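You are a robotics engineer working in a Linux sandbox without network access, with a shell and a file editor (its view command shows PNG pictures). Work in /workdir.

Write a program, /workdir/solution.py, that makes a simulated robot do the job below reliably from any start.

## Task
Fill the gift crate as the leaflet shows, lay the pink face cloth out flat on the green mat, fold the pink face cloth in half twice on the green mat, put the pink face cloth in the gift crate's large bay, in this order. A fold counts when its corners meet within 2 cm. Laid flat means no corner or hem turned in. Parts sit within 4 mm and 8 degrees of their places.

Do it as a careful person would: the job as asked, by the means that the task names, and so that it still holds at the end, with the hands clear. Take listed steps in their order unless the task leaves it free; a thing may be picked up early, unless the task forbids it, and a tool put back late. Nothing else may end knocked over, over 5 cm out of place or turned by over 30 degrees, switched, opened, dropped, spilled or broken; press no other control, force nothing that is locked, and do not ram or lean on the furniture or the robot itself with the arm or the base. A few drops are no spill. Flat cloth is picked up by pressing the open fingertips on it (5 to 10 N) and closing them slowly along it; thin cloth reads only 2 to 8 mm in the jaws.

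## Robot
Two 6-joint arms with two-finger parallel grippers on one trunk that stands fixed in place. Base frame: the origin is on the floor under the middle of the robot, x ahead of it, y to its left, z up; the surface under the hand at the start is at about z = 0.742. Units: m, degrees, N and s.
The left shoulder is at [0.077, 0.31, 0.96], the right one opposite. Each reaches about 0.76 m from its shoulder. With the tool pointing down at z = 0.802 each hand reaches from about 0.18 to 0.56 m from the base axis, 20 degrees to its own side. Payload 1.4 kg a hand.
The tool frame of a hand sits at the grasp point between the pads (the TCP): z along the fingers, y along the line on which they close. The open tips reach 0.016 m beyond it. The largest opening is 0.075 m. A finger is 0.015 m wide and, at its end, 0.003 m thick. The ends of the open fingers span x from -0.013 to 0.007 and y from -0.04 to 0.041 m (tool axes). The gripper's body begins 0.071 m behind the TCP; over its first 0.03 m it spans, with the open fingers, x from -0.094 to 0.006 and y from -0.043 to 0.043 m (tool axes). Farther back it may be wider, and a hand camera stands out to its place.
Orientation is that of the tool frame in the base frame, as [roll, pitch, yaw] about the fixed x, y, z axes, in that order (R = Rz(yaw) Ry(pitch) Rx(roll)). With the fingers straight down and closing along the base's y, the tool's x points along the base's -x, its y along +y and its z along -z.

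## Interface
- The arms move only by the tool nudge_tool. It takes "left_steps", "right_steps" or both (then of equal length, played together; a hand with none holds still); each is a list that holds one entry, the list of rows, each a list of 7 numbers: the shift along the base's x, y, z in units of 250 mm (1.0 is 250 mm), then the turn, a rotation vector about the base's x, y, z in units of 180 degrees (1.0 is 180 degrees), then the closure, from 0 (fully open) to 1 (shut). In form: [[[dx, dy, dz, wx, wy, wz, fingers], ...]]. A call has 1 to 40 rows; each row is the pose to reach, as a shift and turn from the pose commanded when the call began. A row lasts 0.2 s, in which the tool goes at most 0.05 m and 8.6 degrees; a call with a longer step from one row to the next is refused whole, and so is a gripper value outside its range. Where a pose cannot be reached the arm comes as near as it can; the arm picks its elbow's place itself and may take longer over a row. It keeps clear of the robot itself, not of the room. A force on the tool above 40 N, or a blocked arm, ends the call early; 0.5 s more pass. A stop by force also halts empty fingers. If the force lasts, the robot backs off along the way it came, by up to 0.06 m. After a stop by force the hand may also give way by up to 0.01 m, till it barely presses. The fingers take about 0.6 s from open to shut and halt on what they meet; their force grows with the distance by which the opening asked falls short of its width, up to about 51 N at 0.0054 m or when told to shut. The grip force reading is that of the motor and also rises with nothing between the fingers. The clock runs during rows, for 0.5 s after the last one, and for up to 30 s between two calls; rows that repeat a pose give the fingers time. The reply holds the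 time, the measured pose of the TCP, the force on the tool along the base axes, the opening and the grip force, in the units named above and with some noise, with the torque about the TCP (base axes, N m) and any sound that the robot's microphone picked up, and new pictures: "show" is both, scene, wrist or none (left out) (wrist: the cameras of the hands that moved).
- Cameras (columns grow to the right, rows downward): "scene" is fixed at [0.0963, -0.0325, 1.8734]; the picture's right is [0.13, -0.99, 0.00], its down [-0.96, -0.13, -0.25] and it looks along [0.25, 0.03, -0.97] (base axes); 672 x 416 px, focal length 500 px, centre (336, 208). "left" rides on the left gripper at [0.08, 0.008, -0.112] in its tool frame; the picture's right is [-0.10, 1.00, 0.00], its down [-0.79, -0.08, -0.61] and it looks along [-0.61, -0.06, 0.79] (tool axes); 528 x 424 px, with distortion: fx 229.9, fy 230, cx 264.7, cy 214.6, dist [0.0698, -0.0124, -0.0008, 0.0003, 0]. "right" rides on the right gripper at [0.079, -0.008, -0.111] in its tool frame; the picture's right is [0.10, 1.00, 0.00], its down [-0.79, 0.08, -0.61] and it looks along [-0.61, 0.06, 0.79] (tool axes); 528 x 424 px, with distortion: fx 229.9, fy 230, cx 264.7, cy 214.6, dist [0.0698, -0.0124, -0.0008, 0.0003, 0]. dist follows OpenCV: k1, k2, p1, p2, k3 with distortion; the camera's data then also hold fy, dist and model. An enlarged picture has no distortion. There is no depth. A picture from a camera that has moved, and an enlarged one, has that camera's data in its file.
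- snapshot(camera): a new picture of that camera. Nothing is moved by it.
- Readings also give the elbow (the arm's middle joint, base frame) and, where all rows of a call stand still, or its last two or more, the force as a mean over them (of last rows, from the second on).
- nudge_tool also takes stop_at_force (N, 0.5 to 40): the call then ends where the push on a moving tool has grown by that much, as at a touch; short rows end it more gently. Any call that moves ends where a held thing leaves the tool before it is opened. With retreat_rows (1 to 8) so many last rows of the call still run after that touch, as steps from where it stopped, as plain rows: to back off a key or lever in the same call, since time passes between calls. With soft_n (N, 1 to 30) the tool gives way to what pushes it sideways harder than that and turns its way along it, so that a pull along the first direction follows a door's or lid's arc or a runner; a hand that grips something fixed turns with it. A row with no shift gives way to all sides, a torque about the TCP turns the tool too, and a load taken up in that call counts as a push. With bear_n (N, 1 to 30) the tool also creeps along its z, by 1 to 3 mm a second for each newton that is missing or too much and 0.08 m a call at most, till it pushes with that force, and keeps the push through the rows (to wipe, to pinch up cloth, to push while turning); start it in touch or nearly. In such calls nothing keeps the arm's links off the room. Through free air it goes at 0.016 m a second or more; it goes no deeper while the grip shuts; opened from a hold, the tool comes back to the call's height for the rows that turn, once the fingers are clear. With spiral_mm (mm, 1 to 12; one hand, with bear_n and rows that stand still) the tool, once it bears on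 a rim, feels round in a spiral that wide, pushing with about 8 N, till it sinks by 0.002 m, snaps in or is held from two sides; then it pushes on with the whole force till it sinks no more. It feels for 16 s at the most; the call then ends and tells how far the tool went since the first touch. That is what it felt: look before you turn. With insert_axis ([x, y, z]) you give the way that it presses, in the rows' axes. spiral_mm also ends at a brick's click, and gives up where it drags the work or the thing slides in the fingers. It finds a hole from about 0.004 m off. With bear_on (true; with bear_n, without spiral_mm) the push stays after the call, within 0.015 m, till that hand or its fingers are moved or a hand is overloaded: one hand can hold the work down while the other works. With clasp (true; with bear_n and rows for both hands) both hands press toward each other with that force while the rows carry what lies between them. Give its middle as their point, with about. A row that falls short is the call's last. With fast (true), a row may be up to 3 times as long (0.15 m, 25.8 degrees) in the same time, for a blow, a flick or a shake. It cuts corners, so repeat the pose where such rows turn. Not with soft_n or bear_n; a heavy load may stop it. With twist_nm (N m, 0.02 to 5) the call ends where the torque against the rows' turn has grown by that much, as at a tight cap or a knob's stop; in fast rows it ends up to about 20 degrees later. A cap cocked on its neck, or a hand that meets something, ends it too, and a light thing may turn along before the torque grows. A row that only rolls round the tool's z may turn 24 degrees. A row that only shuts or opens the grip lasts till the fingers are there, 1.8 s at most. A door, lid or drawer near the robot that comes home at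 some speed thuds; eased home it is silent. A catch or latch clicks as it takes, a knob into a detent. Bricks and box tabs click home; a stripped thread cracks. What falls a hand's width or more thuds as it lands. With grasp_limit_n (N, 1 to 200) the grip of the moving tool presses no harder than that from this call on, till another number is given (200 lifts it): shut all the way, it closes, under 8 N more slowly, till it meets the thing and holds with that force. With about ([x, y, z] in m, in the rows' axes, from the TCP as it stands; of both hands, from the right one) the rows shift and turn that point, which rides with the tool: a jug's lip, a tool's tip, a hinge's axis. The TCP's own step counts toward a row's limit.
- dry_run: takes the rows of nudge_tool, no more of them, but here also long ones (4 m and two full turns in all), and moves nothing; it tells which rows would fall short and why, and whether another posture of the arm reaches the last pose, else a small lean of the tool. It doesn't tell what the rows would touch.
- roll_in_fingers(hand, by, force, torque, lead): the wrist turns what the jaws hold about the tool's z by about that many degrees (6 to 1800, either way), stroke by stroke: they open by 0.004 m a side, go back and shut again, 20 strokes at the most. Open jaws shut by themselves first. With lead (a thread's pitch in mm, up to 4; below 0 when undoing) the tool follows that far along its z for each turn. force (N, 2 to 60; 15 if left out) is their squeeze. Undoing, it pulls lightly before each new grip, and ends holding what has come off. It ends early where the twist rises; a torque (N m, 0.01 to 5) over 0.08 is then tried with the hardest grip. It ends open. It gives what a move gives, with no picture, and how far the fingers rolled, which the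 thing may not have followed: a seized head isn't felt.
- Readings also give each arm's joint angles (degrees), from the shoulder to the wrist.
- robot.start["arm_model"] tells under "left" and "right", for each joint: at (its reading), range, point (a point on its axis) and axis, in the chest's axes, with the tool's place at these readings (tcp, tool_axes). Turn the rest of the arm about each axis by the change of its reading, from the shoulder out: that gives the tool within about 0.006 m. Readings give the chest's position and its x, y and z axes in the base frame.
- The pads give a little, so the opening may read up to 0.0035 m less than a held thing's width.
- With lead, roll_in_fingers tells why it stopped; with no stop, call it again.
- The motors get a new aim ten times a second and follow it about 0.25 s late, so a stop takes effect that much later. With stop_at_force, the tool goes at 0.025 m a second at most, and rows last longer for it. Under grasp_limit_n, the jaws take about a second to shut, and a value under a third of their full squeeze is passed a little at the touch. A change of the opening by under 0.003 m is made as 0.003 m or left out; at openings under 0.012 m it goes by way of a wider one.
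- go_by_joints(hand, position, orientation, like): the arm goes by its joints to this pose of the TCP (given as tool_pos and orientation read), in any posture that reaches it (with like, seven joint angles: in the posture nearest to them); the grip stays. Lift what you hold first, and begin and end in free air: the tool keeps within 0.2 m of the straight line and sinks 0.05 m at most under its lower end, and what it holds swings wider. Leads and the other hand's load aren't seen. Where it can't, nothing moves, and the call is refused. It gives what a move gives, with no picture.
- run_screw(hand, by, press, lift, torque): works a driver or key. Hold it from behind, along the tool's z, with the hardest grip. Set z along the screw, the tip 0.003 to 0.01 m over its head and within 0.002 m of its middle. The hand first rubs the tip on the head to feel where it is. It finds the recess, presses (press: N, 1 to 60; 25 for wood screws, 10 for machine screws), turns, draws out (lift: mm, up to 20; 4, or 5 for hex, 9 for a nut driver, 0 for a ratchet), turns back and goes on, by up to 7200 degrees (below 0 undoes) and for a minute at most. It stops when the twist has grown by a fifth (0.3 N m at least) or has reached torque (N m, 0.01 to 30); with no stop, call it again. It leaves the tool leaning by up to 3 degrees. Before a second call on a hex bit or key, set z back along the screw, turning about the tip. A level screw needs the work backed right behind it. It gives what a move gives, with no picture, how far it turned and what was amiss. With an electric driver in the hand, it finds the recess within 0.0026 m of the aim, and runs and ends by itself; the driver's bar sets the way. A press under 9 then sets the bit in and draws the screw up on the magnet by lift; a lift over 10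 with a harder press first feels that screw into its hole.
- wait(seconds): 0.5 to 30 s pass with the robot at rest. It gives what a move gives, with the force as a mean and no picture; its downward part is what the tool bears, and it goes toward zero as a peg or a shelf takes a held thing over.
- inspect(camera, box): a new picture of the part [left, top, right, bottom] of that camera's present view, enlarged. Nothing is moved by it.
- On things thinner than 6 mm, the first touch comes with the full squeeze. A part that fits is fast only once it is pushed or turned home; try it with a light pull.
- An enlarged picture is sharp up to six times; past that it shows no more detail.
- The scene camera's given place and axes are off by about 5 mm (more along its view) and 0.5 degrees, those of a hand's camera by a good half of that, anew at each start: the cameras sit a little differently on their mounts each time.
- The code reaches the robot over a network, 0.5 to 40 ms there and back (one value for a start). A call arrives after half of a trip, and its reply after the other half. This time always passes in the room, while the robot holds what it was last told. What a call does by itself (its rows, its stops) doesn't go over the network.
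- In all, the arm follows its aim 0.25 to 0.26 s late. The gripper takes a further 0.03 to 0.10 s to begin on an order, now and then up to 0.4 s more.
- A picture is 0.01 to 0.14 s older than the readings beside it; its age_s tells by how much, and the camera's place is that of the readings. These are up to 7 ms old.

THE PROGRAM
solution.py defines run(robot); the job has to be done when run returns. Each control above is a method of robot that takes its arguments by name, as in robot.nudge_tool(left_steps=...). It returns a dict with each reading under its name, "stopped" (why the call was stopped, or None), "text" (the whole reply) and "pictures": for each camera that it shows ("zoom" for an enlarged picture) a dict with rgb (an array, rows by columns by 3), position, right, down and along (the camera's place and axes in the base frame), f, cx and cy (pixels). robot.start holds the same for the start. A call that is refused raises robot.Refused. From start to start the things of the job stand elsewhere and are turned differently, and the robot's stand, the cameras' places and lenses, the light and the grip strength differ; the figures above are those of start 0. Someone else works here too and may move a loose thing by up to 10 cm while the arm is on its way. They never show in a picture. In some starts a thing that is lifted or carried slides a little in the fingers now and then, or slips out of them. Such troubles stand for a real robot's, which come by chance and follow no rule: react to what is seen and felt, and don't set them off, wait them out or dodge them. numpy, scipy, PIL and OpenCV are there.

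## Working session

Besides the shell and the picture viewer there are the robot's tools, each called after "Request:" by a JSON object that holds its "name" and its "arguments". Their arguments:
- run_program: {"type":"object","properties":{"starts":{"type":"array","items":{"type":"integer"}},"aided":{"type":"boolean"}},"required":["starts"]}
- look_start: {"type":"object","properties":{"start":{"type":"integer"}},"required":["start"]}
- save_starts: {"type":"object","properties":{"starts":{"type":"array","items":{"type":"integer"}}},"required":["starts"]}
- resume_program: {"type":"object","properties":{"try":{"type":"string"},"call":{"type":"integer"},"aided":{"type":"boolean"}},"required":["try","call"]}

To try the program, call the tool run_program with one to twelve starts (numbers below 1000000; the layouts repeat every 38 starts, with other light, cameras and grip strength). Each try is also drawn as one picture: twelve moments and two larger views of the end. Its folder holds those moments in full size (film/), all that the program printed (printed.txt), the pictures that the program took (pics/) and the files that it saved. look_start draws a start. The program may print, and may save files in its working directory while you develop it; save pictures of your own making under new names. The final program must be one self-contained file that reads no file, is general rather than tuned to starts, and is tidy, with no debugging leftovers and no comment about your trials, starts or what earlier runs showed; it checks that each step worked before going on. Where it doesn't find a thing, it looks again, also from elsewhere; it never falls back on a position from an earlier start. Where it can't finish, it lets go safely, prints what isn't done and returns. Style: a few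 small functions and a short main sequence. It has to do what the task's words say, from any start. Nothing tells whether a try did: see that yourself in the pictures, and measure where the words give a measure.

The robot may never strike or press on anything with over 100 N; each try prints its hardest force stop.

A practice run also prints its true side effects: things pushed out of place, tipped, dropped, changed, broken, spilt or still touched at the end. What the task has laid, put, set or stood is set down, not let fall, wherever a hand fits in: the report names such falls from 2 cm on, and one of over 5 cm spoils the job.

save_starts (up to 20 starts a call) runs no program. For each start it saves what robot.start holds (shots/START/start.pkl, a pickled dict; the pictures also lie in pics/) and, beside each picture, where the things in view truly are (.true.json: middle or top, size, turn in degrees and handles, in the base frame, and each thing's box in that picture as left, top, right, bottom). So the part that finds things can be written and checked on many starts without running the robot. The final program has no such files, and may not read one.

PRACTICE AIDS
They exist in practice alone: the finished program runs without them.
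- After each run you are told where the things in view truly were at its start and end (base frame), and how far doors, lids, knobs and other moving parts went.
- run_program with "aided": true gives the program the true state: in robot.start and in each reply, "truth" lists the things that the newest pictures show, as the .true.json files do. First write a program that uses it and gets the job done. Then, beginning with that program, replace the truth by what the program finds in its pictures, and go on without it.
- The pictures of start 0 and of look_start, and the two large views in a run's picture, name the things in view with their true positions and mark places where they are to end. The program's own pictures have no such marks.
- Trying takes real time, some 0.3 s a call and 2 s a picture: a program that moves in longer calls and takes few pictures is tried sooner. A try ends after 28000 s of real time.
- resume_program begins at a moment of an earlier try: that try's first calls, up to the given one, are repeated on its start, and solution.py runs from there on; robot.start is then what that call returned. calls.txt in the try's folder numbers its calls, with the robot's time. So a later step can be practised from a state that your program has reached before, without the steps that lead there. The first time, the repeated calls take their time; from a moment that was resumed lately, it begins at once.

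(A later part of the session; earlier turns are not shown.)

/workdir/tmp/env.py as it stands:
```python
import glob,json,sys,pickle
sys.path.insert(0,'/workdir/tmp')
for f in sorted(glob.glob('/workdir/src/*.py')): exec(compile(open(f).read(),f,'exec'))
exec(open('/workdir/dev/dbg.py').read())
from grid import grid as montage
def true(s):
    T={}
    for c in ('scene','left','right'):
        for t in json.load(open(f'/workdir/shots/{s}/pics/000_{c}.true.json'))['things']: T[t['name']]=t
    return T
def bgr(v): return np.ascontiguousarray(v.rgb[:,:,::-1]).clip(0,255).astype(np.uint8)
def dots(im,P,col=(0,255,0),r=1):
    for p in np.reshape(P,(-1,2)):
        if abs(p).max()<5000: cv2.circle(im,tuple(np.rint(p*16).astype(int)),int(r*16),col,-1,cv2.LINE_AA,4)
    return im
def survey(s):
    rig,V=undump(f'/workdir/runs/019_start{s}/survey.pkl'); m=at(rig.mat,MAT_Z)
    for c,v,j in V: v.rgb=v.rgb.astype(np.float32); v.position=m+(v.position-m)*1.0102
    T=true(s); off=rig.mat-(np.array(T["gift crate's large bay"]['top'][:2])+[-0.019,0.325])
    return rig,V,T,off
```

```bash
cd /workdir && cat src/a_geometry.py src/c_arm.py src/d_rig.py
```

```text
"""Fill the gift crate, then spread the face cloth, fold it twice and lay it in the crate's large bay."""
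import itertools
from dataclasses import dataclass, field, replace

import cv2
import numpy as np
from scipy import ndimage
from scipy.optimize import least_squares
from scipy.spatial.transform import Rotation

TABLE_Z, MAT_Z = 0.740, 0.742
MAT_SIZE = np.array([0.38, 0.41])
UP = np.array([0.0, 0.0, 1.0])
TIP = 0.016  # from the grasp point to the fingertips
OPEN = 0.075


class Trouble(Exception):
    """A step cannot be finished."""


# ---------------------------------------------------------------- geometry

def rot(vector):
    return cv2.Rodrigues(np.asarray(vector, float))[0]


def rotvec(matrix):
    return Rotation.from_matrix(matrix).as_rotvec()


def spin(degrees):
    return rot(np.radians(degrees) * UP)


def unit(v):
    return v / (np.linalg.norm(v, axis=-1, keepdims=True) + 1e-12)


def length(v):
    return np.linalg.norm(v, axis=-1)


def wrap(degrees, period=360.0):
    return (degrees + period / 2) % period - period / 2


def bearing(v):
    return np.degrees(np.arctan2(v[1], v[0]))


def heading(degrees):
    return np.array([np.cos(np.radians(degrees)), np.sin(np.radians(degrees))])


def level(axes):
    return spin(bearing(axes[:, 0]))


def at(xy, z):
    """Points of the plane at height z."""
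    xy = np.asarray(xy, float)[..., :2]
    return np.concatenate([xy, np.broadcast_to(z, xy.shape[:-1])[..., None]], -1)


def fingers_down(yaw, lean=0.0):
    """Tool axes with the jaws level, the camera behind as seen along yaw, and the fingers leaning ahead."""
    return spin(yaw) @ rot([0, -np.radians(lean), 0]) @ np.diag([-1.0, 1.0, -1.0])


def rectangle(size, centre=(0, 0), yaw=0.0):
    """Corners, counterclockwise."""
    return np.array([[-1, -1], [1, -1], [1, 1], [-1, 1]]) * np.asarray(size) / 2 @ spin(yaw)[:2, :2].T + centre


def polyline(corners, count, closed=True):
    """Points along the sides of a polygon, each with its direction: an array (n, 2, 3)."""
    ends = np.roll(corners, -1, 0) if closed else corners[1:]
    steps = (np.arange(count)[:, None] + 1) / (count + 1)
    return np.concatenate([np.stack([a + steps * (b - a), np.tile(unit(b - a), (count, 1))], 1)
                           for a, b in zip(corners, ends)])


def ring(centre, radius, count, first=0.0, last=360.0):
    """Points of a level circle, counterclockwise, each with its direction."""
    a = np.radians(first + (last - first) * (np.arange(count) + 0.5) / count)
    out = np.stack([np.cos(a), np.sin(a), 0 * a], 1)
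    return np.stack([centre + radius * out, np.cross(UP, out)], 1)


def placed(edges, position, axes):
    moved = edges @ axes.T
    moved[:, 0] += position
    return moved


# ---------------------------------------------------------------- arms

JOINTS = [0, 1, 3, 4, 5, 6]  # the third reading belongs to no joint
UPPER_ARM, FOREARM, WRIST, HAND, HAND_OFFSET, ELBOW_STRAIGHT = 0.2638, 0.2522, 0.0743, 0.165, 0.0441, 13.6
CAMERA = np.array([0.08, 0.0, -0.112])
FINGER_EDGE = np.array([[0.0056, 0.0080, -0.012], [0.0056, 0.0055, 0.002], [0.0056, 0.0030, 0.016],
                        [0.0056, 0.0006, 0.016], [-0.0018, -0.0002, 0.016], [-0.022, 0.0007, 0.0]])
FINGER_BASE = np.array([[0.0056, 0.024, -0.05], [0.0056, 0.027, -0.065], [0.0056, 0.0, -0.065], [-0.08, 0.0, -0.05]])
PALM = np.array(list(itertools.product((-0.094, 0.006), (-0.048, 0.048), (-0.06, -0.15))))


def both_fingers(points, gap):
    one = points + [0, gap / 2, 0]
    return one, one * [1, -1, 1]


def hand_points(position, turn, opening=OPEN):
    """Points on a hand at this pose, and how far the hand reaches round each."""
    corners = np.r_[FINGER_EDGE[[4, 2, 0]], FINGER_BASE[[1, 3]], FINGER_EDGE[5:]]
    finger = np.r_[corners, polyline(corners, 3)[:, 0]]
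    points = np.r_[np.linspace(CAMERA, [0.115, 0, -0.16], 3), np.linspace([-0.044, 0, -0.11], [-0.044, 0, -0.24], 3),
                   np.concatenate(both_fingers(finger, opening)), [[0.042, 0, -0.07]],
                   PALM[::2], polyline(PALM[[0, 4, 6, 2]], 4)[:, 0]]
    return position + points @ turn.T, np.r_[[0.022] * 3, [0.04] * 3, np.zeros(len(points) - 6)]


class Arm:
    """Kinematics and the latest readings of one arm."""

    def __init__(self, name, start):
        model, chest = start["arm_model"][name], np.array(start["chest position"])
        self.name, self.side = name, 1 if name == "left" else -1
        self.zero, self.limits = np.array(model["at"]), np.array(model["range"])
        self.points, self.axes = np.array(model["point"]) + chest, np.array(model["axis"], float)
        self.home = np.array(model["tcp"]) + chest, np.array(model["tool_axes"]).T
        self.base = at(self.points[0], self.points[1, 2])
        self.opening = OPEN
        self.finger_fits = [(np.zeros(3), np.eye(3) / 0.003 ** 2)]
        self.read(start)
        camera = start["pictures"][name]
        self.mount = (self.turn.T @ (camera["position"] - self.position),
                      self.turn.T @ np.stack([camera["right"], camera["down"], camera["along"]], 1))

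    def read(self, reply):
        self.position = np.array(reply[self.name + "_tool_pos"])
        self.turn = Rotation.from_euler("xyz", reply[self.name + "_orientation"], degrees=True).as_matrix()
        self.joints = np.array(reply[self.name + "_joint angles"])
        self.gap = reply[self.name + "_finger_gap"]
        self.force = np.array(reply.get(self.name + "_mean force", reply[self.name + "_ft_force"]))

    @property
    def finger_offset(self):
        """Where the fingers are seen by the hand's camera, against where they should be (tool axes)."""
        return np.linalg.solve(sum(w for _, w in self.finger_fits), sum(w @ x for x, w in self.finger_fits))

    def forward(self, joints):
        """The tool's position and axes, and a point and the axis of each joint."""
        turn, shift, lines = np.eye(3), np.zeros(3), []
        for i in JOINTS:
            lines.append((turn @ self.points[i] + shift, turn @ self.axes[i]))
            step = rot(self.axes[i] * np.radians(joints[i] - self.zero[i]))
            turn, shift = turn @ step, shift + turn @ (self.points[i] - step @ self.points[i])
        return turn @ self.home[0] + shift, turn @ self.home[1], lines

    def inverse(self, position, turn):
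        """Joint angles for a pose; beyond reach the elbow's angle falls below straight."""
        along = turn[:, 2]
        wrist = position - HAND * along - HAND_OFFSET * turn[:, 0] - self.base
        out = unit(at(wrist, 0.0))
        pitch = np.arctan2(along @ out, along[2]) % (2 * np.pi)
        r, h = wrist @ out - 0.02 - WRIST * np.sin(pitch), wrist[2] - WRIST * np.cos(pitch)
        cosine = np.clip((r * r + h * h - UPPER_ARM ** 2 - FOREARM ** 2) / (2 * UPPER_ARM * FOREARM), -1, None)
        bend = np.arccos(min(cosine, 1))
        shoulder = np.degrees(np.arctan2(r, h) - np.arctan2(FOREARM * np.sin(bend), UPPER_ARM + FOREARM * np.cos(bend)))
        elbow = np.degrees(bend) + ELBOW_STRAIGHT - 60 * max(cosine - 1, 0)
        yaw_axis = np.cos(pitch) * out - np.sin(pitch) * UP
        roll = np.degrees(np.arctan2(np.cross(yaw_axis, turn[:, 0]) @ along, yaw_axis @ turn[:, 0]))
        swing = np.degrees(np.arcsin(np.clip(along @ np.cross(UP, out), -1, 1)))
        return np.array([-self.side * bearing(out), shoulder, 0, elbow, np.degrees(pitch) - shoulder - elbow,
                         90 + self.side * swing, -self.side * roll])

    def slack(self, position, turn):
        """Degrees left to the nearest joint limit or to a stretched elbow; below zero the pose is out of reach."""
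        joints = self.inverse(position, turn)
        room = np.minimum(joints - self.limits[:, 0], self.limits[:, 1] - joints)[JOINTS]
        return min(room.min(), (joints[3] - ELBOW_STRAIGHT - 6) / 2)

    def within_reach(self, position, turn):
        """This pose, or where it is too far, the same place of the fingertips with the tool leaning outward."""
        tips, axis = position + TIP * turn[:, 2], np.cross(unit(at(position - self.base, 0.0)), UP)
        for tilt in np.radians(np.arange(0, 40, 0.5)):
            leaning = rot(tilt * axis) @ turn
            joints = self.inverse(tips - TIP * leaning[:, 2], leaning)
            if joints[3] > ELBOW_STRAIGHT + 7 and joints[4] < self.limits[4, 1] - 1.5:
                return tips - TIP * leaning[:, 2], leaning
        return position, turn

    def outward(self, xy):
        return bearing(np.asarray(xy)[:2] - self.base[:2])

    def distance(self, xy):
        return length(np.asarray(xy)[:2] - self.base[:2])


def twist_columns(lines, pivot):
    return np.array([np.r_[np.cross(axis, pivot - point), axis] for point, axis in lines]).T


@dataclass
class Stance:
    """How the unknown errors move one camera in one posture. Twists are a shift of the pivot and a turn."""
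    camera: str
    joints: np.ndarray
    shared: np.ndarray
    own: np.ndarray
    play: np.ndarray

    @staticmethod
    def of(camera, pivot, arm=None, joints=np.zeros(7)):
        slide = np.eye(6)[:, :2] * 0.012
        shared = np.c_[slide, twist_columns([([0.4, 0, MAT_Z], UP)], pivot) * 0.02]
        if arm is None:
            return Stance(camera, joints, shared, np.diag([0.006] * 3 + [0.009] * 3), np.diag([1e-4] * 6))
        _, turn, lines = arm.forward(joints)
        jacobian = twist_columns(lines, pivot)
        mount = np.kron(np.diag([0.007, 0.03]), turn)
        return Stance(camera, joints, shared, np.c_[mount, jacobian * 0.025, np.eye(6)[:, :3] * 0.003],
                      jacobian * np.radians([0.35, 0.35, 0.45, 0.6, 0.7, 0.9]))

    def covariance(self, other):
        common = self.shared @ other.shared.T
        if self.camera != other.camera:
            return common
        apart = length(self.joints - other.joints)
        alike = 1.5 * np.exp(-0.5 * (apart / 60) ** 2) + 0.25 * np.exp(-apart / 6)
        return common + self.own @ other.own.T + alike * self.play @ other.play.T


class Calibration:
    """Learns from pictures of known things how far the cameras are from where they are read (a Gaussian process)."""

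    def __init__(self):
        self.records, self.gram, self.weights = [], np.zeros((0, 0)), np.zeros(0)

    def cross(self, stance):
        blocks = [stance.covariance(old) @ root.T for old, root, _ in self.records]
        return np.concatenate(blocks, 1) if blocks else np.zeros((6, 0))

    def twist(self, stance):
        return self.cross(stance) @ self.weights

    def doubt(self, stance):
        cross = self.cross(stance)
        known = cross @ np.linalg.solve(self.gram, cross.T)
        return stance.covariance(stance) - known + 0.06 * stance.play @ stance.play.T + 1e-8 * np.eye(6)

    def learn(self, stance, correction, information):
        """Take in a fit that corrected twist(stance), made with doubt(stance) as its prior."""
        values, vectors = np.linalg.eigh(information)
        root = (vectors * np.sqrt(np.maximum(values, 1.0))).T
        measured = root @ self.twist(stance) + root @ correction + np.linalg.solve(
            root.T, np.linalg.solve(self.doubt(stance), correction))
        cross = root @ self.cross(stance)
        own = root @ (stance.covariance(stance) + 0.03 * stance.play @ stance.play.T) @ root.T + np.eye(6)
        self.gram = np.block([[self.gram, cross.T], [cross, own]])
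        self.records.append((stance, root, measured))
        self.weights = np.linalg.solve(self.gram, np.concatenate([m for _, _, m in self.records]))


# ---------------------------------------------------------------- moving and looking

SAFE_Z = 0.835  # above everything that stands on the table within reach


@dataclass
class Goal:
    """A pose of a tool and an opening of its fingers; what is left out stays as it is."""
    position: np.ndarray = None
    turn: np.ndarray = None
    opening: float = None


def lowest(position, turn):
    """Height of the lowest point of a hand."""
    points, radii = hand_points(position, turn)
    return (points[:, 2] - radii).min()


def off_stand(position, turn, opening=OPEN):
    """How far a hand at this read pose keeps from the plate that the arms stand on."""
    points, radii = hand_points(position, turn, opening)
    beyond = np.stack([points[:, 0] - 0.162, abs(points[:, 1]) - 0.45, points[:, 2] - 0.855], 1)
    return (length(np.maximum(beyond, 0)) + np.minimum(beyond.max(1), 0) - radii).min()


def in_steps(paths, shift_limit, turn_limit):
    """Paths of poses and openings, by hand, cut into steps that are no longer than this and keep time."""
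    rows = {arm: path[:1] for arm, path in paths.items()}
    for stops in list(zip(*paths.values()))[1:]:
        legs = {arm: (rows[arm][-1], stop[0] - rows[arm][-1][0], rotvec(stop[1] @ rows[arm][-1][1].T), stop[2])
                for arm, stop in zip(paths, stops)}
        count = int(np.ceil(max(max(length(shift) / shift_limit, length(turn) / turn_limit, 1e-3)
                                for _, shift, turn, _ in legs.values())))
        for arm, ((position, axes, opening), shift, turn, wanted) in legs.items():
            rows[arm] += [(position + t * shift, rot(t * turn) @ axes, opening + t * (wanted - opening))
                          for t in np.arange(1, count + 1) / count]
    return rows


def mat_edge(inside, outside):
    return is_green(inside) * is_table(outside)


def finger_edge(inside, _outside):
    return ramp(length(inside[..., :2] - [-0.03, 0.1]), 0.25, 0.15) * ramp(inside[..., 2], -0.4, -0.7)


class Rig:
    """The robot, moved and seen in true coordinates."""

    def __init__(self, robot):
        self.robot = robot
        self.left, self.right = self.arms = [Arm(name, robot.start) for name in ("left", "right")]
        self.frames = {name: [0, 0, *picture["rgb"].shape[1::-1]] for name, picture in robot.start["pictures"].items()}
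        self.whites, self.wide = {}, {}
        self.calibration = Calibration()
        self.mat, self.mat_yaw = None, 0.0

    def other(self, arm):
        return self.right if arm is self.left else self.left

    def call(self, control, **arguments):
        reply = getattr(self.robot, control)(**arguments)
        for arm in self.arms:
            arm.read(reply)
        return reply

    def corrected(self, arm, position, turn, joints):
        twist = self.calibration.twist(Stance.of(arm.name, position, arm, joints))
        true_turn = rot(twist[3:]) @ turn
        return position + twist[:3] + true_turn @ arm.finger_offset, true_turn

    def pose(self, arm):
        """The true position and axes of a tool."""
        return self.corrected(arm, arm.position, arm.turn, arm.joints)

    def reading(self, arm, position, turn):
        """The pose that is read when the tool truly has this one."""
        read, read_turn = position, turn
        for _ in range(2):
            true, true_turn = self.corrected(arm, read, read_turn, arm.inverse(read, read_turn))
            read, read_turn = read + position - true, turn @ true_turn.T @ read_turn
        return read, read_turn

    def slack(self, arm, position, turn):
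        return arm.slack(*self.reading(arm, position, turn))

    def play(self, rows, **options):
        """Send rows of read poses and openings, by hand. Returns why the motion stopped early, or None."""
        origins = {arm: (arm.position, arm.turn) for arm in rows}
        for first in range(0, len(next(iter(rows.values()))), 40):
            steps = {}
            for arm, path in rows.items():
                (position, turn), part = origins[arm], path[first:first + 40]
                steps[arm.name + "_steps"] = [[[*((p - position) / 0.25).tolist(), *(rotvec(t @ turn.T) / np.pi).tolist(),
                                                float(np.clip(1 - o / OPEN, 0, 1))] for p, t, o in part]]
                origins[arm], arm.opening = part[-1][:2], part[-1][2]
            stopped = self.call("nudge_tool", **steps, **options)["stopped"]
            if stopped:
                return stopped
        return None

    def through(self, paths, speed=0.2, rest=0, **options):
        """Move in straight lines through read poses and openings, all hands in step, at up to speed (m/s)."""
        rows = in_steps({arm: [(arm.position, arm.turn, arm.opening), *path] for arm, path in paths.items()},
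                        0.2 * speed, min(0.13, speed))
        rows = in_steps({arm: path[:1] + [(*arm.within_reach(p, t), o) for p, t, o in path[1:]]
                         for arm, path in rows.items()}, 0.048, 0.145)
        stopped = self.play({arm: path[1:] + path[-1:] * rest for arm, path in rows.items()}, **options)
        if not stopped and any(length(arm.position - path[-1][0]) > 0.025 for arm, path in rows.items()):
            return "the hand did not get there"
        return stopped

    def move(self, goals, speed=0.2, **options):
        """Move in straight lines through each hand's list of goals."""
        paths = {}
        for arm, wanted in goals.items():
            (position, turn), opening, paths[arm] = self.pose(arm), arm.opening, []
            for goal in wanted:
                position = position if goal.position is None else np.asarray(goal.position, float)
                turn = turn if goal.turn is None else goal.turn
                opening = opening if goal.opening is None else goal.opening
                paths[arm].append((*self.reading(arm, position, turn), opening))
        return self.through(paths, speed, **options)

    def go(self, arm, position=None, turn=None, opening=None, speed=0.2, **options):
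        return self.move({arm: [Goal(position, turn, opening)]}, speed, **options)

    def shift(self, arm, by, speed=0.1, **options):
        return self.through({arm: [(arm.position + by, arm.turn, arm.opening)]}, speed, **options)

    def settle(self, goals, within=0.0015, speed=0.1):
        """Go to a pose with each hand, and again while friction leaves one short of it."""
        for _ in range(3):
            stopped = self.move({arm: [goal] for arm, goal in goals.items()}, speed)
            if stopped or all(length(self.pose(arm)[0] - goal.position) < within for arm, goal in goals.items()):
                return stopped
        return None

    def fingers(self, arm, opening, rows=2, **options):
        steps = [(arm.position, arm.turn, arm.opening + (opening - arm.opening) * (i + 1) / rows) for i in range(rows)]
        return self.play({arm: steps + steps[-1:]}, **options)

    def off_leaflets(self, points):
        """How far these points keep from where leaflets may lean behind the mat."""
        return 0.195 + 0.35 * (points[..., 2] - TABLE_Z) - (points[..., :2] - self.mat) @ heading(self.mat_yaw)

    def in_the_clear(self, arm, position, turn, floor):
        """A read pose raised above floor, and the same drawn back from the leaflets."""
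        raised = position + UP * max(floor - lowest(position, turn), 0)
        for _ in range(15):
            raised = raised + UP * 0.01 * (off_stand(raised, turn) < 0.012)
        points, radii = hand_points(raised, turn)
        back = 0 if self.mat is None else max((radii - self.off_leaflets(points)).max(), 0)
        return raised, raised - back * at(heading(arm.outward(position)), 0)

    def travel(self, arm, position, turn, opening=None, floor=SAFE_Z, speed=0.22):
        """Go by the joints, with the hand above floor and clear of the leaflets between the two ends."""
        opening = arm.opening if opening is None else opening
        end = self.reading(arm, np.asarray(position, float), turn)
        out, back = self.in_the_clear(arm, arm.position, arm.turn, floor), self.in_the_clear(arm, *end, floor)
        first, last = arm.inverse(out[1], arm.turn), arm.inverse(back[1], end[1])
        path = [(p, arm.turn, arm.opening) for p in out]
        for t in np.linspace(0, 1, int(abs(last - first).max() / 14) + 2)[1:-1]:
            p, axes, _ = arm.forward(first + t * (last - first))
            path.append((self.in_the_clear(arm, p, axes, floor)[1], axes, opening))
        path += [(p, end[1], opening) for p in (back[1], back[0], end[0])]
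        before = [arm.position] + [p for p, _, _ in path]
        path = [stop for stop, p in zip(path[:-1], before) if length(stop[0] - p) > 0.003] + path[-1:]
        return self.through({arm: path}, speed)

    def park(self, arm):
        """Take a hand out of the other's way."""
        position, turn = arm.base + [0.17, arm.side * 0.24, 0.02], fingers_down(arm.side * 55)
        if length(arm.position - position) > 0.04:
            self.travel(arm, position, turn, OPEN, floor=0.9)

    def picture(self, camera, box):
        """A picture with the camera's pose as it is read."""
        data = self.robot.inspect(camera=camera, box=[int(round(b)) for b in box])["pictures"]["zoom"]
        view = View(data["rgb"].astype(np.float32), np.array(data["position"]),
                    np.stack([data["right"], data["down"], data["along"]], 1), data["f"],
                    np.array([data["cx"], data["cy"]]), hidden=np.zeros(data["rgb"].shape[:2], np.uint8))
        if box == self.frames[camera]:
            self.whites[camera] = table_white(view.rgb, self.whites.get(camera))
            self.wide[camera] = view.f, view.centre
        view.white = self.whites[camera]
        return view

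    def look(self, camera, at_points=None):
        """A view by a camera, the whole or enlarged on some points, with its pose refined on the mat's edges."""
        arm = next((arm for arm in self.arms if arm.name == camera), None)
        if arm is not None:
            self.call("wait", seconds=0.5)
        pivot = arm.position if arm else np.array([0.1, 0.0, 1.8])
        stance = Stance.of(camera, pivot, arm, arm.joints) if arm else Stance.of(camera, pivot)
        view = self.picture(camera, self.frames[camera] if at_points is None else self.box(camera, at_points))
        if arm is not None:
            view = self.without_hand(arm, view)
        if self.mat is not None:
            edges, twist = polyline(at(self.mat_corners(), MAT_Z), 70), self.calibration.twist(stance)
            fit = fit_outline(view.shifted(twist, pivot), lambda x: pixel_pairs(view.shifted(twist + x, pivot), edges),
                              self.calibration.doubt(stance), mat_edge)
            if fit.met.sum() >= 15 and fit.share > 0.25:
                self.calibration.learn(stance, fit.x, fit.information)
        return view.shifted(self.calibration.twist(stance), pivot)

    def box(self, camera, points):
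        """The part of a camera's picture in which these points lie."""
        arm = next((arm for arm in self.arms if arm.name == camera), None)
        if arm is None:
            position, axes = self.scene_pose
        else:
            position, turn = self.pose(arm)
            position = position + turn @ (arm.mount[0] - arm.finger_offset)
            axes = turn @ arm.mount[1]
        pixels = View(None, position, axes, *self.wide[camera]).project(points)
        size = np.array(self.frames[camera][2:])
        half = np.minimum((np.ptp(pixels, axis=0) / 2 + 6).clip(size / 12), size / 2)
        middle = np.clip((pixels.max(0) + pixels.min(0)) / 2, half, size - half)
        return [*(middle - half), *(middle + half)]

    def without_hand(self, arm, view):
        """Mask the hand in its own camera's picture, and measure where the open fingers are."""
        if len(arm.finger_fits) < 5 and arm.gap > OPEN - 0.001:
            one, two = both_fingers(FINGER_EDGE, OPEN)
            edges = np.r_[polyline(one, 7, False), polyline(two[::-1], 7, False)]
            fit = fit_outline(view, lambda x: pixel_pairs(view, placed(edges, arm.position + arm.turn @ x, arm.turn)),
                              np.eye(3) * 0.003 ** 2, finger_edge)
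            if fit.met.sum() > 0.6 * len(edges):
                arm.finger_fits.append((fit.x, fit.information))
        pieces = (*both_fingers(np.r_[FINGER_EDGE, FINGER_BASE], arm.gap), PALM)
        return view.without([arm.position + (piece + arm.finger_offset) @ arm.turn.T for piece in pieces])

    def mat_corners(self):
        return rectangle(MAT_SIZE, self.mat, self.mat_yaw)

    def off_mat(self, points):
        """How far these points lie outside the mat."""
        return (abs((points[..., :2] - self.mat) @ spin(self.mat_yaw)[:2, :2]) - MAT_SIZE / 2).max(-1)

    def on_mat(self, x, y):
        """A place given from the mat's middle along its sides."""
        return self.mat + spin(self.mat_yaw)[:2, :2] @ [x, y]


def grid(centre, half, step):
    """Points of a level square grid: rows go along y and columns along x."""
    ticks = np.arange(-half, half + step / 2, step)
    return np.stack(np.meshgrid(ticks, ticks), -1) + centre[:2]


def from_above(view, points, z):
    """The tints that a view shows at points of a level plane, and whether it shows them."""
    pixels = view.project(at(points, z))
    return view.tint(view.sample(view.rgb, pixels)), view.shows(pixels)


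def best_match(evidence, points, size, yaws, border=0.0, is_round=False):
    """Where a rectangle or a disc best covers the evidence on a grid, with none in its border: score, place, yaw."""
    step, found = points[0, 1, 0] - points[0, 0, 0], []
    around = grid(np.zeros(2), step * np.ceil((length(size) / 2 + border) / step), step)
    for yaw in yaws:
        beyond = length(around) - size[0] / 2 if is_round else (abs(around @ spin(yaw)[:2, :2]) - np.divide(size, 2)).max(-1)
        inside, outside = ramp(beyond, step / 2, -step / 2), (beyond > border / 3) & (beyond < border)
        kernel = np.float32(inside / inside.sum() - outside / max(outside.sum(), 1))
        score = cv2.GaussianBlur(cv2.filter2D(np.float32(evidence), -1, kernel), (0, 0), 0.7)
        found.append((score.max() - 1e-5 * abs(yaw), np.unravel_index(score.argmax(), score.shape), yaw))
    score, cell, yaw = max(found)
    return score, points[cell], yaw


def find_mat(rig):
    """Find the green mat, by the fixed camera and the hands' cameras."""
    points = grid(np.array([0.45, 0.0]), 0.7, 0.005)
    for attempt in range(3):
        evidence = 0
        for camera, trust in (("scene", 1.0), ("left", 0.2), ("right", 0.2)):
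            view = rig.look(camera)
            colours, seen = from_above(view, points, MAT_Z)
            evidence += trust * seen * (is_green(colours) - is_table(colours))
            if camera == "scene":
                rig.scene_pose = view.position, view.axes
        score, place, yaw = best_match(evidence, points, MAT_SIZE, np.arange(-30, 30.1, 1.5))
        if score > (0.45 if attempt == 0 else 0.2):
            rig.mat, rig.mat_yaw = place, yaw
            return
        for arm in rig.arms:
            rig.travel(arm, arm.base + [0.22, arm.side * (0.2 - 0.3 * attempt), 0.03],
                       fingers_down(arm.side * 15 * (1 - 3 * attempt)))
    raise Trouble("the green mat was not found")


def clear_of_room(rig, position, turn):
    """Whether a hand keeps above the things on the table, and off the robot's stand and the leaflets."""
    points, radii = hand_points(position, turn)
    return (lowest(position, turn) > SAFE_Z and off_stand(position, turn) > 0.025 and points[:, 0].min() > 0.1
            and (rig.off_leaflets(points) > radii).all())


def viewpoints(rig, arm, points, distances=(0.26, 0.32, 0.38, 0.44, 0.5, 0.56)):
    """Poses from which a hand's camera shows these points past its fingers, best first, each with its yaw."""
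    middle, found = points.mean(0), []
    for yaw, lean, distance in itertools.product(arm.outward(middle) + np.arange(-105, 106, 15), (-12, 0, 12, 24, 36), distances):
        turn = fingers_down(yaw, lean)
        axes = turn @ arm.mount[1]
        sight = axes @ unit(np.array([0, -0.46, 1]))
        eye = middle - distance * sight
        position = eye - turn @ arm.mount[0]
        if arm.slack(position, turn) < 7 or not clear_of_room(rig, position, turn):
            continue
        local = (points - eye) @ axes
        u, v = local[:, :2].T / local[:, 2]
        margin = np.minimum(np.minimum(1.05 - abs(u), v + 0.88), np.clip(0.8 * (abs(u) - 0.35), 0, 0.5) - 0.12 - v)
        over_stand = points[:, 0] + (eye[0] - points[:, 0]) * (0.89 - points[:, 2]) / (eye[2] - points[:, 2]) - 0.17
        missed = np.minimum(np.minimum(margin, 3 * over_stand), 0).mean()
        effort = abs(arm.inverse(position, turn) - arm.joints).max() / 400
        found.append((30 * missed - distance - sight[2] - effort, yaw, position, turn))
    return [pose[1:] for pose in sorted(found, key=lambda pose: -pose[0])]


def tour(rig, arm, points, count, apart=40, **options):
    """Take a hand's camera to places, some degrees apart, from which it sees these points."""
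    used = []
    for yaw, position, turn in viewpoints(rig, arm, points, **options):
        if len(used) < count and all(abs(wrap(yaw - old)) >= apart for old in used):
            used.append(yaw)
            rig.travel(arm, position, turn)
            yield
```

```bash
cd /workdir; cat tmp/R; cat tmp/L; cat tmp/w4.py
```

```text
#!/bin/bash
# compact cloth summary of a run
for d in /workdir/runs/$1_start*; do echo "== ${d##*start}"; grep -E "${2:-CLOTH|shut|moved|TEXT|TUNE|scoop|opened}" $d/log.txt | sed -e 's/.*CLOTH \([0-9.]*\) *\([A-Z]*\).*| open/C \1 \2/' -e 's/ c1\[[-0-9,]*\]//' -e 's/ f\[[-0-9,]*\]//g' -e 's/top //' -e 's/ [lr] \[[-0-9]*,[-0-9]*,\([0-9]*\)\] gap/ \1:/g' -e 's/nudge_tool//' -e 's/^\(C 0.3[0-9]*\).*/\1/' -e 's/ shut stopped in row . (.* hand): the force on the tool changed by as muc/ shut/' | cut -c1-${3:-120} | awk '{ if ($1=="C") print b $0; if ($1=="C") b=""; else b=b $0 " ;" } END {if (b!="") print b}'; done
#!/bin/bash
# usage: L run_start [grep pattern] [max lines]
d=$(ls -d /workdir/runs/*_start$1|tail -1); grep -E "${2:-.}" $d/log.txt | head -${3:-60} | cut -c1-${4:-150}
exec(open('/workdir/tmp/env.py').read())
rig,(bench,cloth)=undump('runs/030_start1/fold2.pkl'); arm=rig.right
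for x in (.333,.383,.483):
  for y in (-.275,-.175,-.075,.025,.125):
    rig.mat=np.array([x,y]); crate=bench.crate=Crate(at(rig.on_mat(-0.025,-0.325),RIM_Z),np.eye(3))
    for p in bench.seated: p.position=crate.place(p.place)
    stops=[crate.place(at(BAY+[0,y],z)) for y,z in [(0.035, 0.89), (0.035, 0.85), (0.02, 0.81), (-0.005, 0.775), (-0.015, 0.759)]]
    print(x,y,[round(1000*min(best_goal(bench,arm,s,0,5,0,dip(np.array([0,-1.]),sc))[0] for s in stops)) for sc in (55,45,35,25,15)])
```

```bash
cd /workdir && cat src/e_things.py src/f_bench.py
```

```text
# ---------------------------------------------------------------- the crate and its contents

CRATE_SIZE, CRATE_WALL, RIM_Z, INSERT_Z, BAY_Z = np.array([0.29, 0.2]), 0.0057, 0.772, 0.7665, 0.745
BAY, INSERT_EDGE, POCKET, POCKET_SIZE = np.array([0.044, 0.0]), -0.0505, np.array([-0.0947, 0.0465]), (0.0584, 0.0868)
SMALL_HOLE, LARGE_HOLE, SEAT_Z = np.array([-0.0947, -0.0198]), np.array([-0.0947, -0.0668]), 0.758


def block(size, low, high, centre=(0, 0)):
    return np.concatenate([at(rectangle(size, centre), z) for z in (low, high)])


def bevelled(size, low, high, centre=(0, 0), bevel=0.0011):
    cuts = (((2, 0), 1), ((0, 2), 1), ((2, 2), 0))
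    return np.concatenate([block(size - bevel * np.array(cut), low + bevel * k, high - bevel * k, centre) for cut, k in cuts])


def lathe(*profile):
    """A round body from pairs of radius and height."""
    return np.concatenate([ring(z * UP, r, 48)[:, 0] for r, z in profile])


def contours(view, pieces):
    """The outline of each convex piece, as points with directions, and which of them lie on that of the whole."""
    edges, step = [], max(np.ptp(view.project(np.concatenate(pieces)), axis=0).max() / 45, 1.5)
    for piece in pieces:
        corners = piece[cv2.convexHull(np.float32(view.project(piece)), returnPoints=False, clockwise=True)[:, 0]]
        sides = np.roll(corners, -1, 0) - corners
        starts = np.r_[0, np.cumsum(length(view.project(corners + sides) - view.project(corners)))]
        side, part = np.divmod(np.interp(np.arange(step / 2, starts[-1], step), starts, np.arange(len(starts))), 1)
        side = side.astype(int)
        edges.append(np.stack([corners[side] + part[:, None] * sides[side], unit(sides[side])], 1))
    edges = np.concatenate(edges)
    pairs = pixel_pairs(view, edges)
    return edges, view.sample(view.covered(pieces, 0), pairs[:, 0] + 2 * outward_normals(pairs)) == 0


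@dataclass(eq=False)
class Part:
    """A thing for the crate: its shape, its colours by height, the height to grip it, its place, and its foot's pose."""
    name: str
    size: tuple
    shape: list
    colours: list
    grip: float
    place: np.ndarray
    lid: tuple = None  # radius and height of a lid's lower rim
    position: np.ndarray = None
    axes: np.ndarray = field(default_factory=lambda: np.eye(3))

    @property
    def is_round(self):
        return self.size[0] == self.size[1]

    @property
    def pieces(self):
        return [piece @ self.axes.T + self.position for piece in self.shape]

    def colour(self, tint):
        return np.max([colour(tint) for colour, _ in self.colours], 0)

    def edge(self, inside, outside):
        darker = ramp(inside[..., 2] - outside[..., 2], 0.0, 0.3)
        return (0.5 + 0.5 * self.colour(inside)) * (1 - (0.9 - 0.6 * darker) * self.colour(outside))

    def outline(self, view, above=-1.0):
        """Its edges in a view, leaving out its foot up to a height; from near by, also the ridges on its top."""
        edges, outer = contours(view, self.pieces)
        height, eye = (edges[:, 0] - self.position) @ self.axes[:, 2], view.position - self.position
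        ridges = (height > self.size[2] - 0.0015) & (eye @ self.axes[:, 2] > max(0.5 * length(eye), 0.05)) & (
            view.f / length(eye) > 1000)
        edges, eye = edges[(outer | ridges) & (height > above)], eye @ self.axes
        if self.lid and length(eye[:2]) > 0.035:
            rim = ring(self.lid[1] * UP, self.lid[0], 24, bearing(eye) - 55, bearing(eye) + 55) * [[1], [-1]]
            edges = np.r_[edges, placed(rim, self.position, self.axes)]
        return edges

    def distance(self, points):
        """How far these points are from the body; below zero inside it."""
        local = (points - self.position) @ self.axes
        side = length(local[..., :2]) - self.size[0] / 2 if self.is_round else (
            abs(local[..., :2]) - np.divide(self.size[:2], 2)).max(-1)
        return np.maximum(side, local[..., 2] - self.size[2])


def leaflet_parts():
    """The parts in the leaflet's order."""
    dish = [bevelled((0.0558, 0.085), 0, 0.017)] + [bevelled((0.056, 0.0079), 0.015, 0.023, (0, 0.01286 * i)) for i in range(-3, 4)]
    soap = [lathe((0.0247, 0), (0.0255, 0.001), (0.026, 0.0025), (0.026, 0.0215), (0.0255, 0.023), (0.0247, 0.024))]
    vial = [lathe((0.011, 0), (0.0119, 0.001), (0.0119, 0.048), (0.007, 0.056)),
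            lathe((0.0086, 0.055), (0.0086, 0.0715), (0.008, 0.072))]
    jar = [lathe((0.0202, 0), (0.021, 0.001), (0.021, 0.046), (0.0204, 0.047), (0.0204, 0.0645), (0.019, 0.066))]
    return [Part("soap dish", (0.056, 0.085, 0.023), dish, [(is_brown, (0.01, 0.02))], 0.0165, at(POCKET, SEAT_Z)),
            Part("round soap", (0.052, 0.052, 0.024), soap, [(is_yellow, (0.008, 0.02))], 0.014, at(POCKET, SEAT_Z + 0.023)),
            Part("bath oil vial", (0.024, 0.024, 0.072), vial, [(is_brown, (0.006, 0.025, 0.045)), (is_black, (0.064,))],
                 0.036, at(SMALL_HOLE, SEAT_Z)),
            Part("salt jar", (0.042, 0.042, 0.066), jar, [(is_blue, (0.005, 0.015, 0.025, 0.035))], 0.04,
                 at(LARGE_HOLE, SEAT_Z), lid=(0.0206, 0.0523))]


def coloured(views, points, colours, foot=MAT_Z):
    """The share of the views in which these colours show at their heights above each point."""
    sights = [(colour, *from_above(view, points, foot + height))
              for view in views for colour, heights in colours for height in heights]
    return (sum(seen * colour(tints) for colour, tints, seen in sights)
            / (sum(seen for _, _, seen in sights) + 0.2 * len(sights)))


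def fit_body(view, edges, position, axes, spread, judge):
    """Lay a body's edges on a view. spread: its doubt along and about its own axes (m, degrees). Gives pose and fit."""
    def moved(x):
        return position + axes @ x[:3], axes @ rot(x[3:])

    local = placed(edges, -position @ axes, axes.T)
    fit = fit_outline(view, lambda x: pixel_pairs(view, placed(local, *moved(x))),
                      np.diag(np.r_[spread[:3], np.radians(spread[3:])] ** 2), judge)
    return *moved(fit.x), fit


def fit_part(view, part, spread, above=-1.0):
    """A part as it lies on its outline in a view, leaving out its foot up to a height, and the fit."""
    for scale in (1.0, 0.4):
        position, axes, fit = fit_body(view, part.outline(view, above), part.position, part.axes,
                                       scale * np.array(spread), part.edge)
        part = replace(part, position=position, axes=axes)
    return part, fit


def is_shown(view, part, fit):
    """Whether a fitted part has both its outline and its colour in a view."""
    pixels = view.project(part.position + np.mgrid[-3:4, -3:4, 0:8].reshape(3, -1).T * part.size / [9, 9, 7] @ part.axes.T)
    own = part.colour(view.tint(view.sample(view.rgb, pixels)))[view.shows(pixels)]
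    return fit.seen.mean() > 0.3 and fit.share > 0.5 and len(own) > 40 and (own.mean() > 0.1 or fit.share > 0.75)


def spot(part, views, around, radius):
    """Find a standing part by its colours and its outline. Returns whether it was found."""
    points = grid(around, radius, 0.004)
    evidence = coloured(views, points, part.colours)
    for _ in range(3):
        score, place, yaw = best_match(evidence, points, part.size[:2], [0] if part.is_round else np.arange(-90, 90, 7.5),
                                       0.016, part.is_round)
        guess = replace(part, position=at(place, TABLE_Z + 0.001), axes=spin(yaw))
        fits = [(view, *fit_part(view, guess, (0.007, 0.007, 0.001, 0.3, 0.3, 6))) for view in views]
        shown = [(fit.met.mean(), found) for view, found, fit in fits if is_shown(view, found, fit)]
        if score > 0.12 and len(shown) >= 0.5 * max(sum(fit.seen.mean() > 0.7 for _, _, fit in fits), 1):
            part.position = np.median([found.position for _, found in shown], 0)
            part.axes = max(shown, key=lambda pair: pair[0])[1].axes
            return True
        evidence[length(points - place) < 0.03] = 0
    return False


def crate_edge(inside, outside):
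    """The crate's top faces are lighter than its walls."""
    return is_wood(inside) * np.maximum(ramp(inside[..., 2] - outside[..., 2], 0.0, 0.1), 1 - is_wood(outside))


@dataclass
class Crate:
    """The crate's pose. Heights in its own frame are those above the floor of the room."""
    position: np.ndarray
    axes: np.ndarray

    def place(self, points):
        return self.position + (points - RIM_Z * UP) @ self.axes.T

    @property
    def pieces(self):
        return [self.place(block(CRATE_SIZE, TABLE_Z, RIM_Z))]

    def edges(self, view):
        """The edges that a view can show, each with its lighter face to the left."""
        def facing(edges):
            """Those whose wall, to their left, is turned to the camera."""
            return edges[(np.cross(UP, edges[:, 1]) * unit(eye - edges[:, 0])).sum(1) > 0.12]

        def hollow(z):
            return np.r_[polyline(at(rectangle(POCKET_SIZE, POCKET), z), 24), ring(at(SMALL_HOLE, z), 0.0129, 28),
                         ring(at(LARGE_HOLE, z), 0.0221, 44)]

        eye, inner, turned = (view.position - self.place(np.zeros(3))) @ self.axes, CRATE_SIZE - 2 * CRATE_WALL, [[1], [-1]]
        rims = hollow(INSERT_Z) * turned
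        rims[96:, 0, 2] -= 0.0013
        within = np.r_[rims, facing(hollow(SEAT_Z)),
                       polyline(at([[INSERT_EDGE, -0.09], [INSERT_EDGE, 0.09]], INSERT_Z), 40, False)]
        at_rim = within[:, 0] + (eye - within[:, 0]) * (RIM_Z - within[:, 0, 2:]) / (eye[2] - within[:, 0, 2:])
        edges = np.r_[within[(abs(at_rim[:, :2]) < inner / 2 - 0.002).all(1)],
                      polyline(at(rectangle(CRATE_SIZE), RIM_Z), 40), polyline(at(rectangle(inner)[::-1], RIM_Z), 40),
                      facing(polyline(at(rectangle(CRATE_SIZE), TABLE_Z), 40) * turned) * turned]
        return placed(edges, self.place(np.zeros(3)), self.axes)

    def fitted(self, view, spread):
        """The crate as it lies on a view's edges, and the fit."""
        position, axes, fit = fit_body(view, self.edges(view), self.position, self.axes, spread, crate_edge)
        return Crate(position, axes), fit


def spot_crate(views, around, radius):
    """Find the crate by its colour and its edges, or give None."""
    points = grid(around, radius, 0.006)
    evidence = coloured(views, points, [(lambda tint: is_wood(tint) - is_ground(tint), (0.025,))])
    _, place, yaw = best_match(np.clip(2 * evidence, -1, 1), points, CRATE_SIZE, np.arange(-90, 90, 2.5), 0.02)
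    fits = [Crate(at(place, RIM_Z), spin(yaw + half)).fitted(view, (0.01, 0.01, 0.001, 0.3, 0.3, 2.5))
            for half in (0, 180) for view in views]
    crate, fit = max(fits, key=lambda found: found[1].met.sum())
    return crate if fit.met.sum() > 60 and fit.share > 0.5 else None


# ---------------------------------------------------------------- what is known of the table

STANDING = np.array([0.007, 0.007, 0.0015, 0.7, 0.7, 5])  # doubts about a pose: m along and degrees about its axes
LOOSE, FIXED = np.array([0.003, 0.003, 0.003, 3, 3, 3]), np.array([0.0002, 0.0002, 0.0002, 0.1, 0.1, 0.1])


class Bench:
    """The crate, the parts, and the free room that the latest pictures show between other things."""

    def __init__(self, rig):
        self.rig, self.parts, self.crate = rig, leaflet_parts(), None
        self.seated, self.maps = [], []

    def others(self, part):
        return [other for other in self.parts if other is not part and other.position is not None]

    def apart_from(self, view, part):
        """A view without the other parts that may hide this one."""
        far = np.inf if part is None or part.position is None else length(part.position - view.position) + 0.03
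        return view.without([piece for other in self.others(part) for piece in other.pieces
                             if length(other.position - view.position) < far and not (
                                 other in self.seated and part is not None and part.place[2] > other.place[2])])

    def note_room(self, view):
        """Keep how far each pixel is from anything that is neither table, mat, hand nor part."""
        view = self.apart_from(view, None)
        ground = np.uint8(is_ground(view.tint(cv2.GaussianBlur(view.rgb, (0, 0), 1.0))) > 0.3)
        ground = cv2.morphologyEx(ground | view.hidden, cv2.MORPH_OPEN, disc(view.f / 60))
        self.maps = self.maps[-9:] + [(replace(view, rgb=ground), cv2.distanceTransform(ground, cv2.DIST_L2, 3))]

    def room(self, points, part):
        """How far these points are at least from everything but this part."""
        seen = np.full(points.shape[:-1], -1.0)
        for view, distances in self.maps:
            pixels, depth = view.project(points), (points - view.position) @ view.axes[:, 2]
            seen = np.where(view.shows(pixels), np.maximum(seen, view.sample(distances, pixels) * depth / view.f), seen)
        high = np.minimum(points[..., 2] - SAFE_Z + 0.01, self.rig.off_leaflets(points))
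        over_crate = (abs((points - self.crate.position) @ self.crate.axes)[..., :2] < CRATE_SIZE / 2 + 0.02).all(-1)
        room = np.where(over_crate, 3 * (points[..., 2] - INSERT_Z + 0.006), np.maximum(np.where(seen < 0, 0.012, seen), high))
        return np.min([room] + [other.distance(points) for other in self.others(part)], 0)

    def survey(self, wanted, attempt=0):
        """Look round for these parts, by the fixed camera and the left hand, then also by the right hand."""
        rig, views = self.rig, []
        lane = at([rig.on_mat(x, y) for x in (-0.15, 0.05, 0.3) for y in (0.15, 0.36)] + [rig.on_mat(-0.1, 0)], MAT_Z)
        middle = at([rig.on_mat(x, y) for x in (-0.17, 0.15) for y in (0.15, -0.2, -0.42)], MAT_Z)
        for arm, points, count in ((rig.left, lane, 4), (rig.right, middle, 3)):
            rig.park(rig.other(arm))
            views += [rig.look(arm.name) for _ in tour(rig, arm, points, count, apart=35 + 10 * attempt)]
        views.append(rig.look("scene", np.r_[lane, middle]))
        for part in wanted:
            part.position = None
        for part in wanted:
            spot(part, [self.apart_from(view, part) for view in views], rig.on_mat(0.05, 0.05), 0.48)
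        self.crate = spot_crate([self.apart_from(view, None) for view in views[-4:]], rig.on_mat(0, -0.2), 0.5) or self.crate
        for view in views:
            self.note_room(view)

    def refit(self, view, part, spread=STANDING):
        """Correct a part's pose by a view. Returns whether it is there."""
        view = self.apart_from(view, part)
        found, fit = fit_part(view, part, spread)
        part.fit = fit
        if is_shown(view, found, fit):
            part.position, part.axes = found.position, found.axes
            return True
        return False

    def has_left(self, view, part, spread):
        """Whether a part's outline, its foot aside, lies clearly better elsewhere than within this doubt."""
        view, foot = self.apart_from(view, part), 0.011 * (part.place[2] < INSERT_Z)
        (here, near), (there, free) = (fit_part(view, part, doubt, foot) for doubt in (spread, LOOSE))
        part.fit = near
        note(self.rig, f'  left? {near.score:.2f} {free.score:.2f} {mm(there.position - here.position)} {np.degrees(rotvec(there.axes @ here.axes.T)).round(1)}', view, here)
        return near.share < 0.4 or (free.score > near.score + 0.15 and length(there.position - here.position) > 0.0012)

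    def refit_crate(self, view, shift=0.004):
        """Correct the crate's pose by a view, and with it that of the parts in it. Returns whether it is there."""
        guess = Crate(self.crate.position, level(self.crate.axes))
        crate, fit = guess.fitted(self.apart_from(view, None), (shift, shift, 0.002, 0.7, 0.7, 300 * shift))
        self.fit = fit
        if fit.met.sum() < 50 or fit.share < 0.6:
            return False
        self.crate = crate
        for part in self.seated:
            part.position, part.axes = crate.place(part.place), crate.axes
        return True
```

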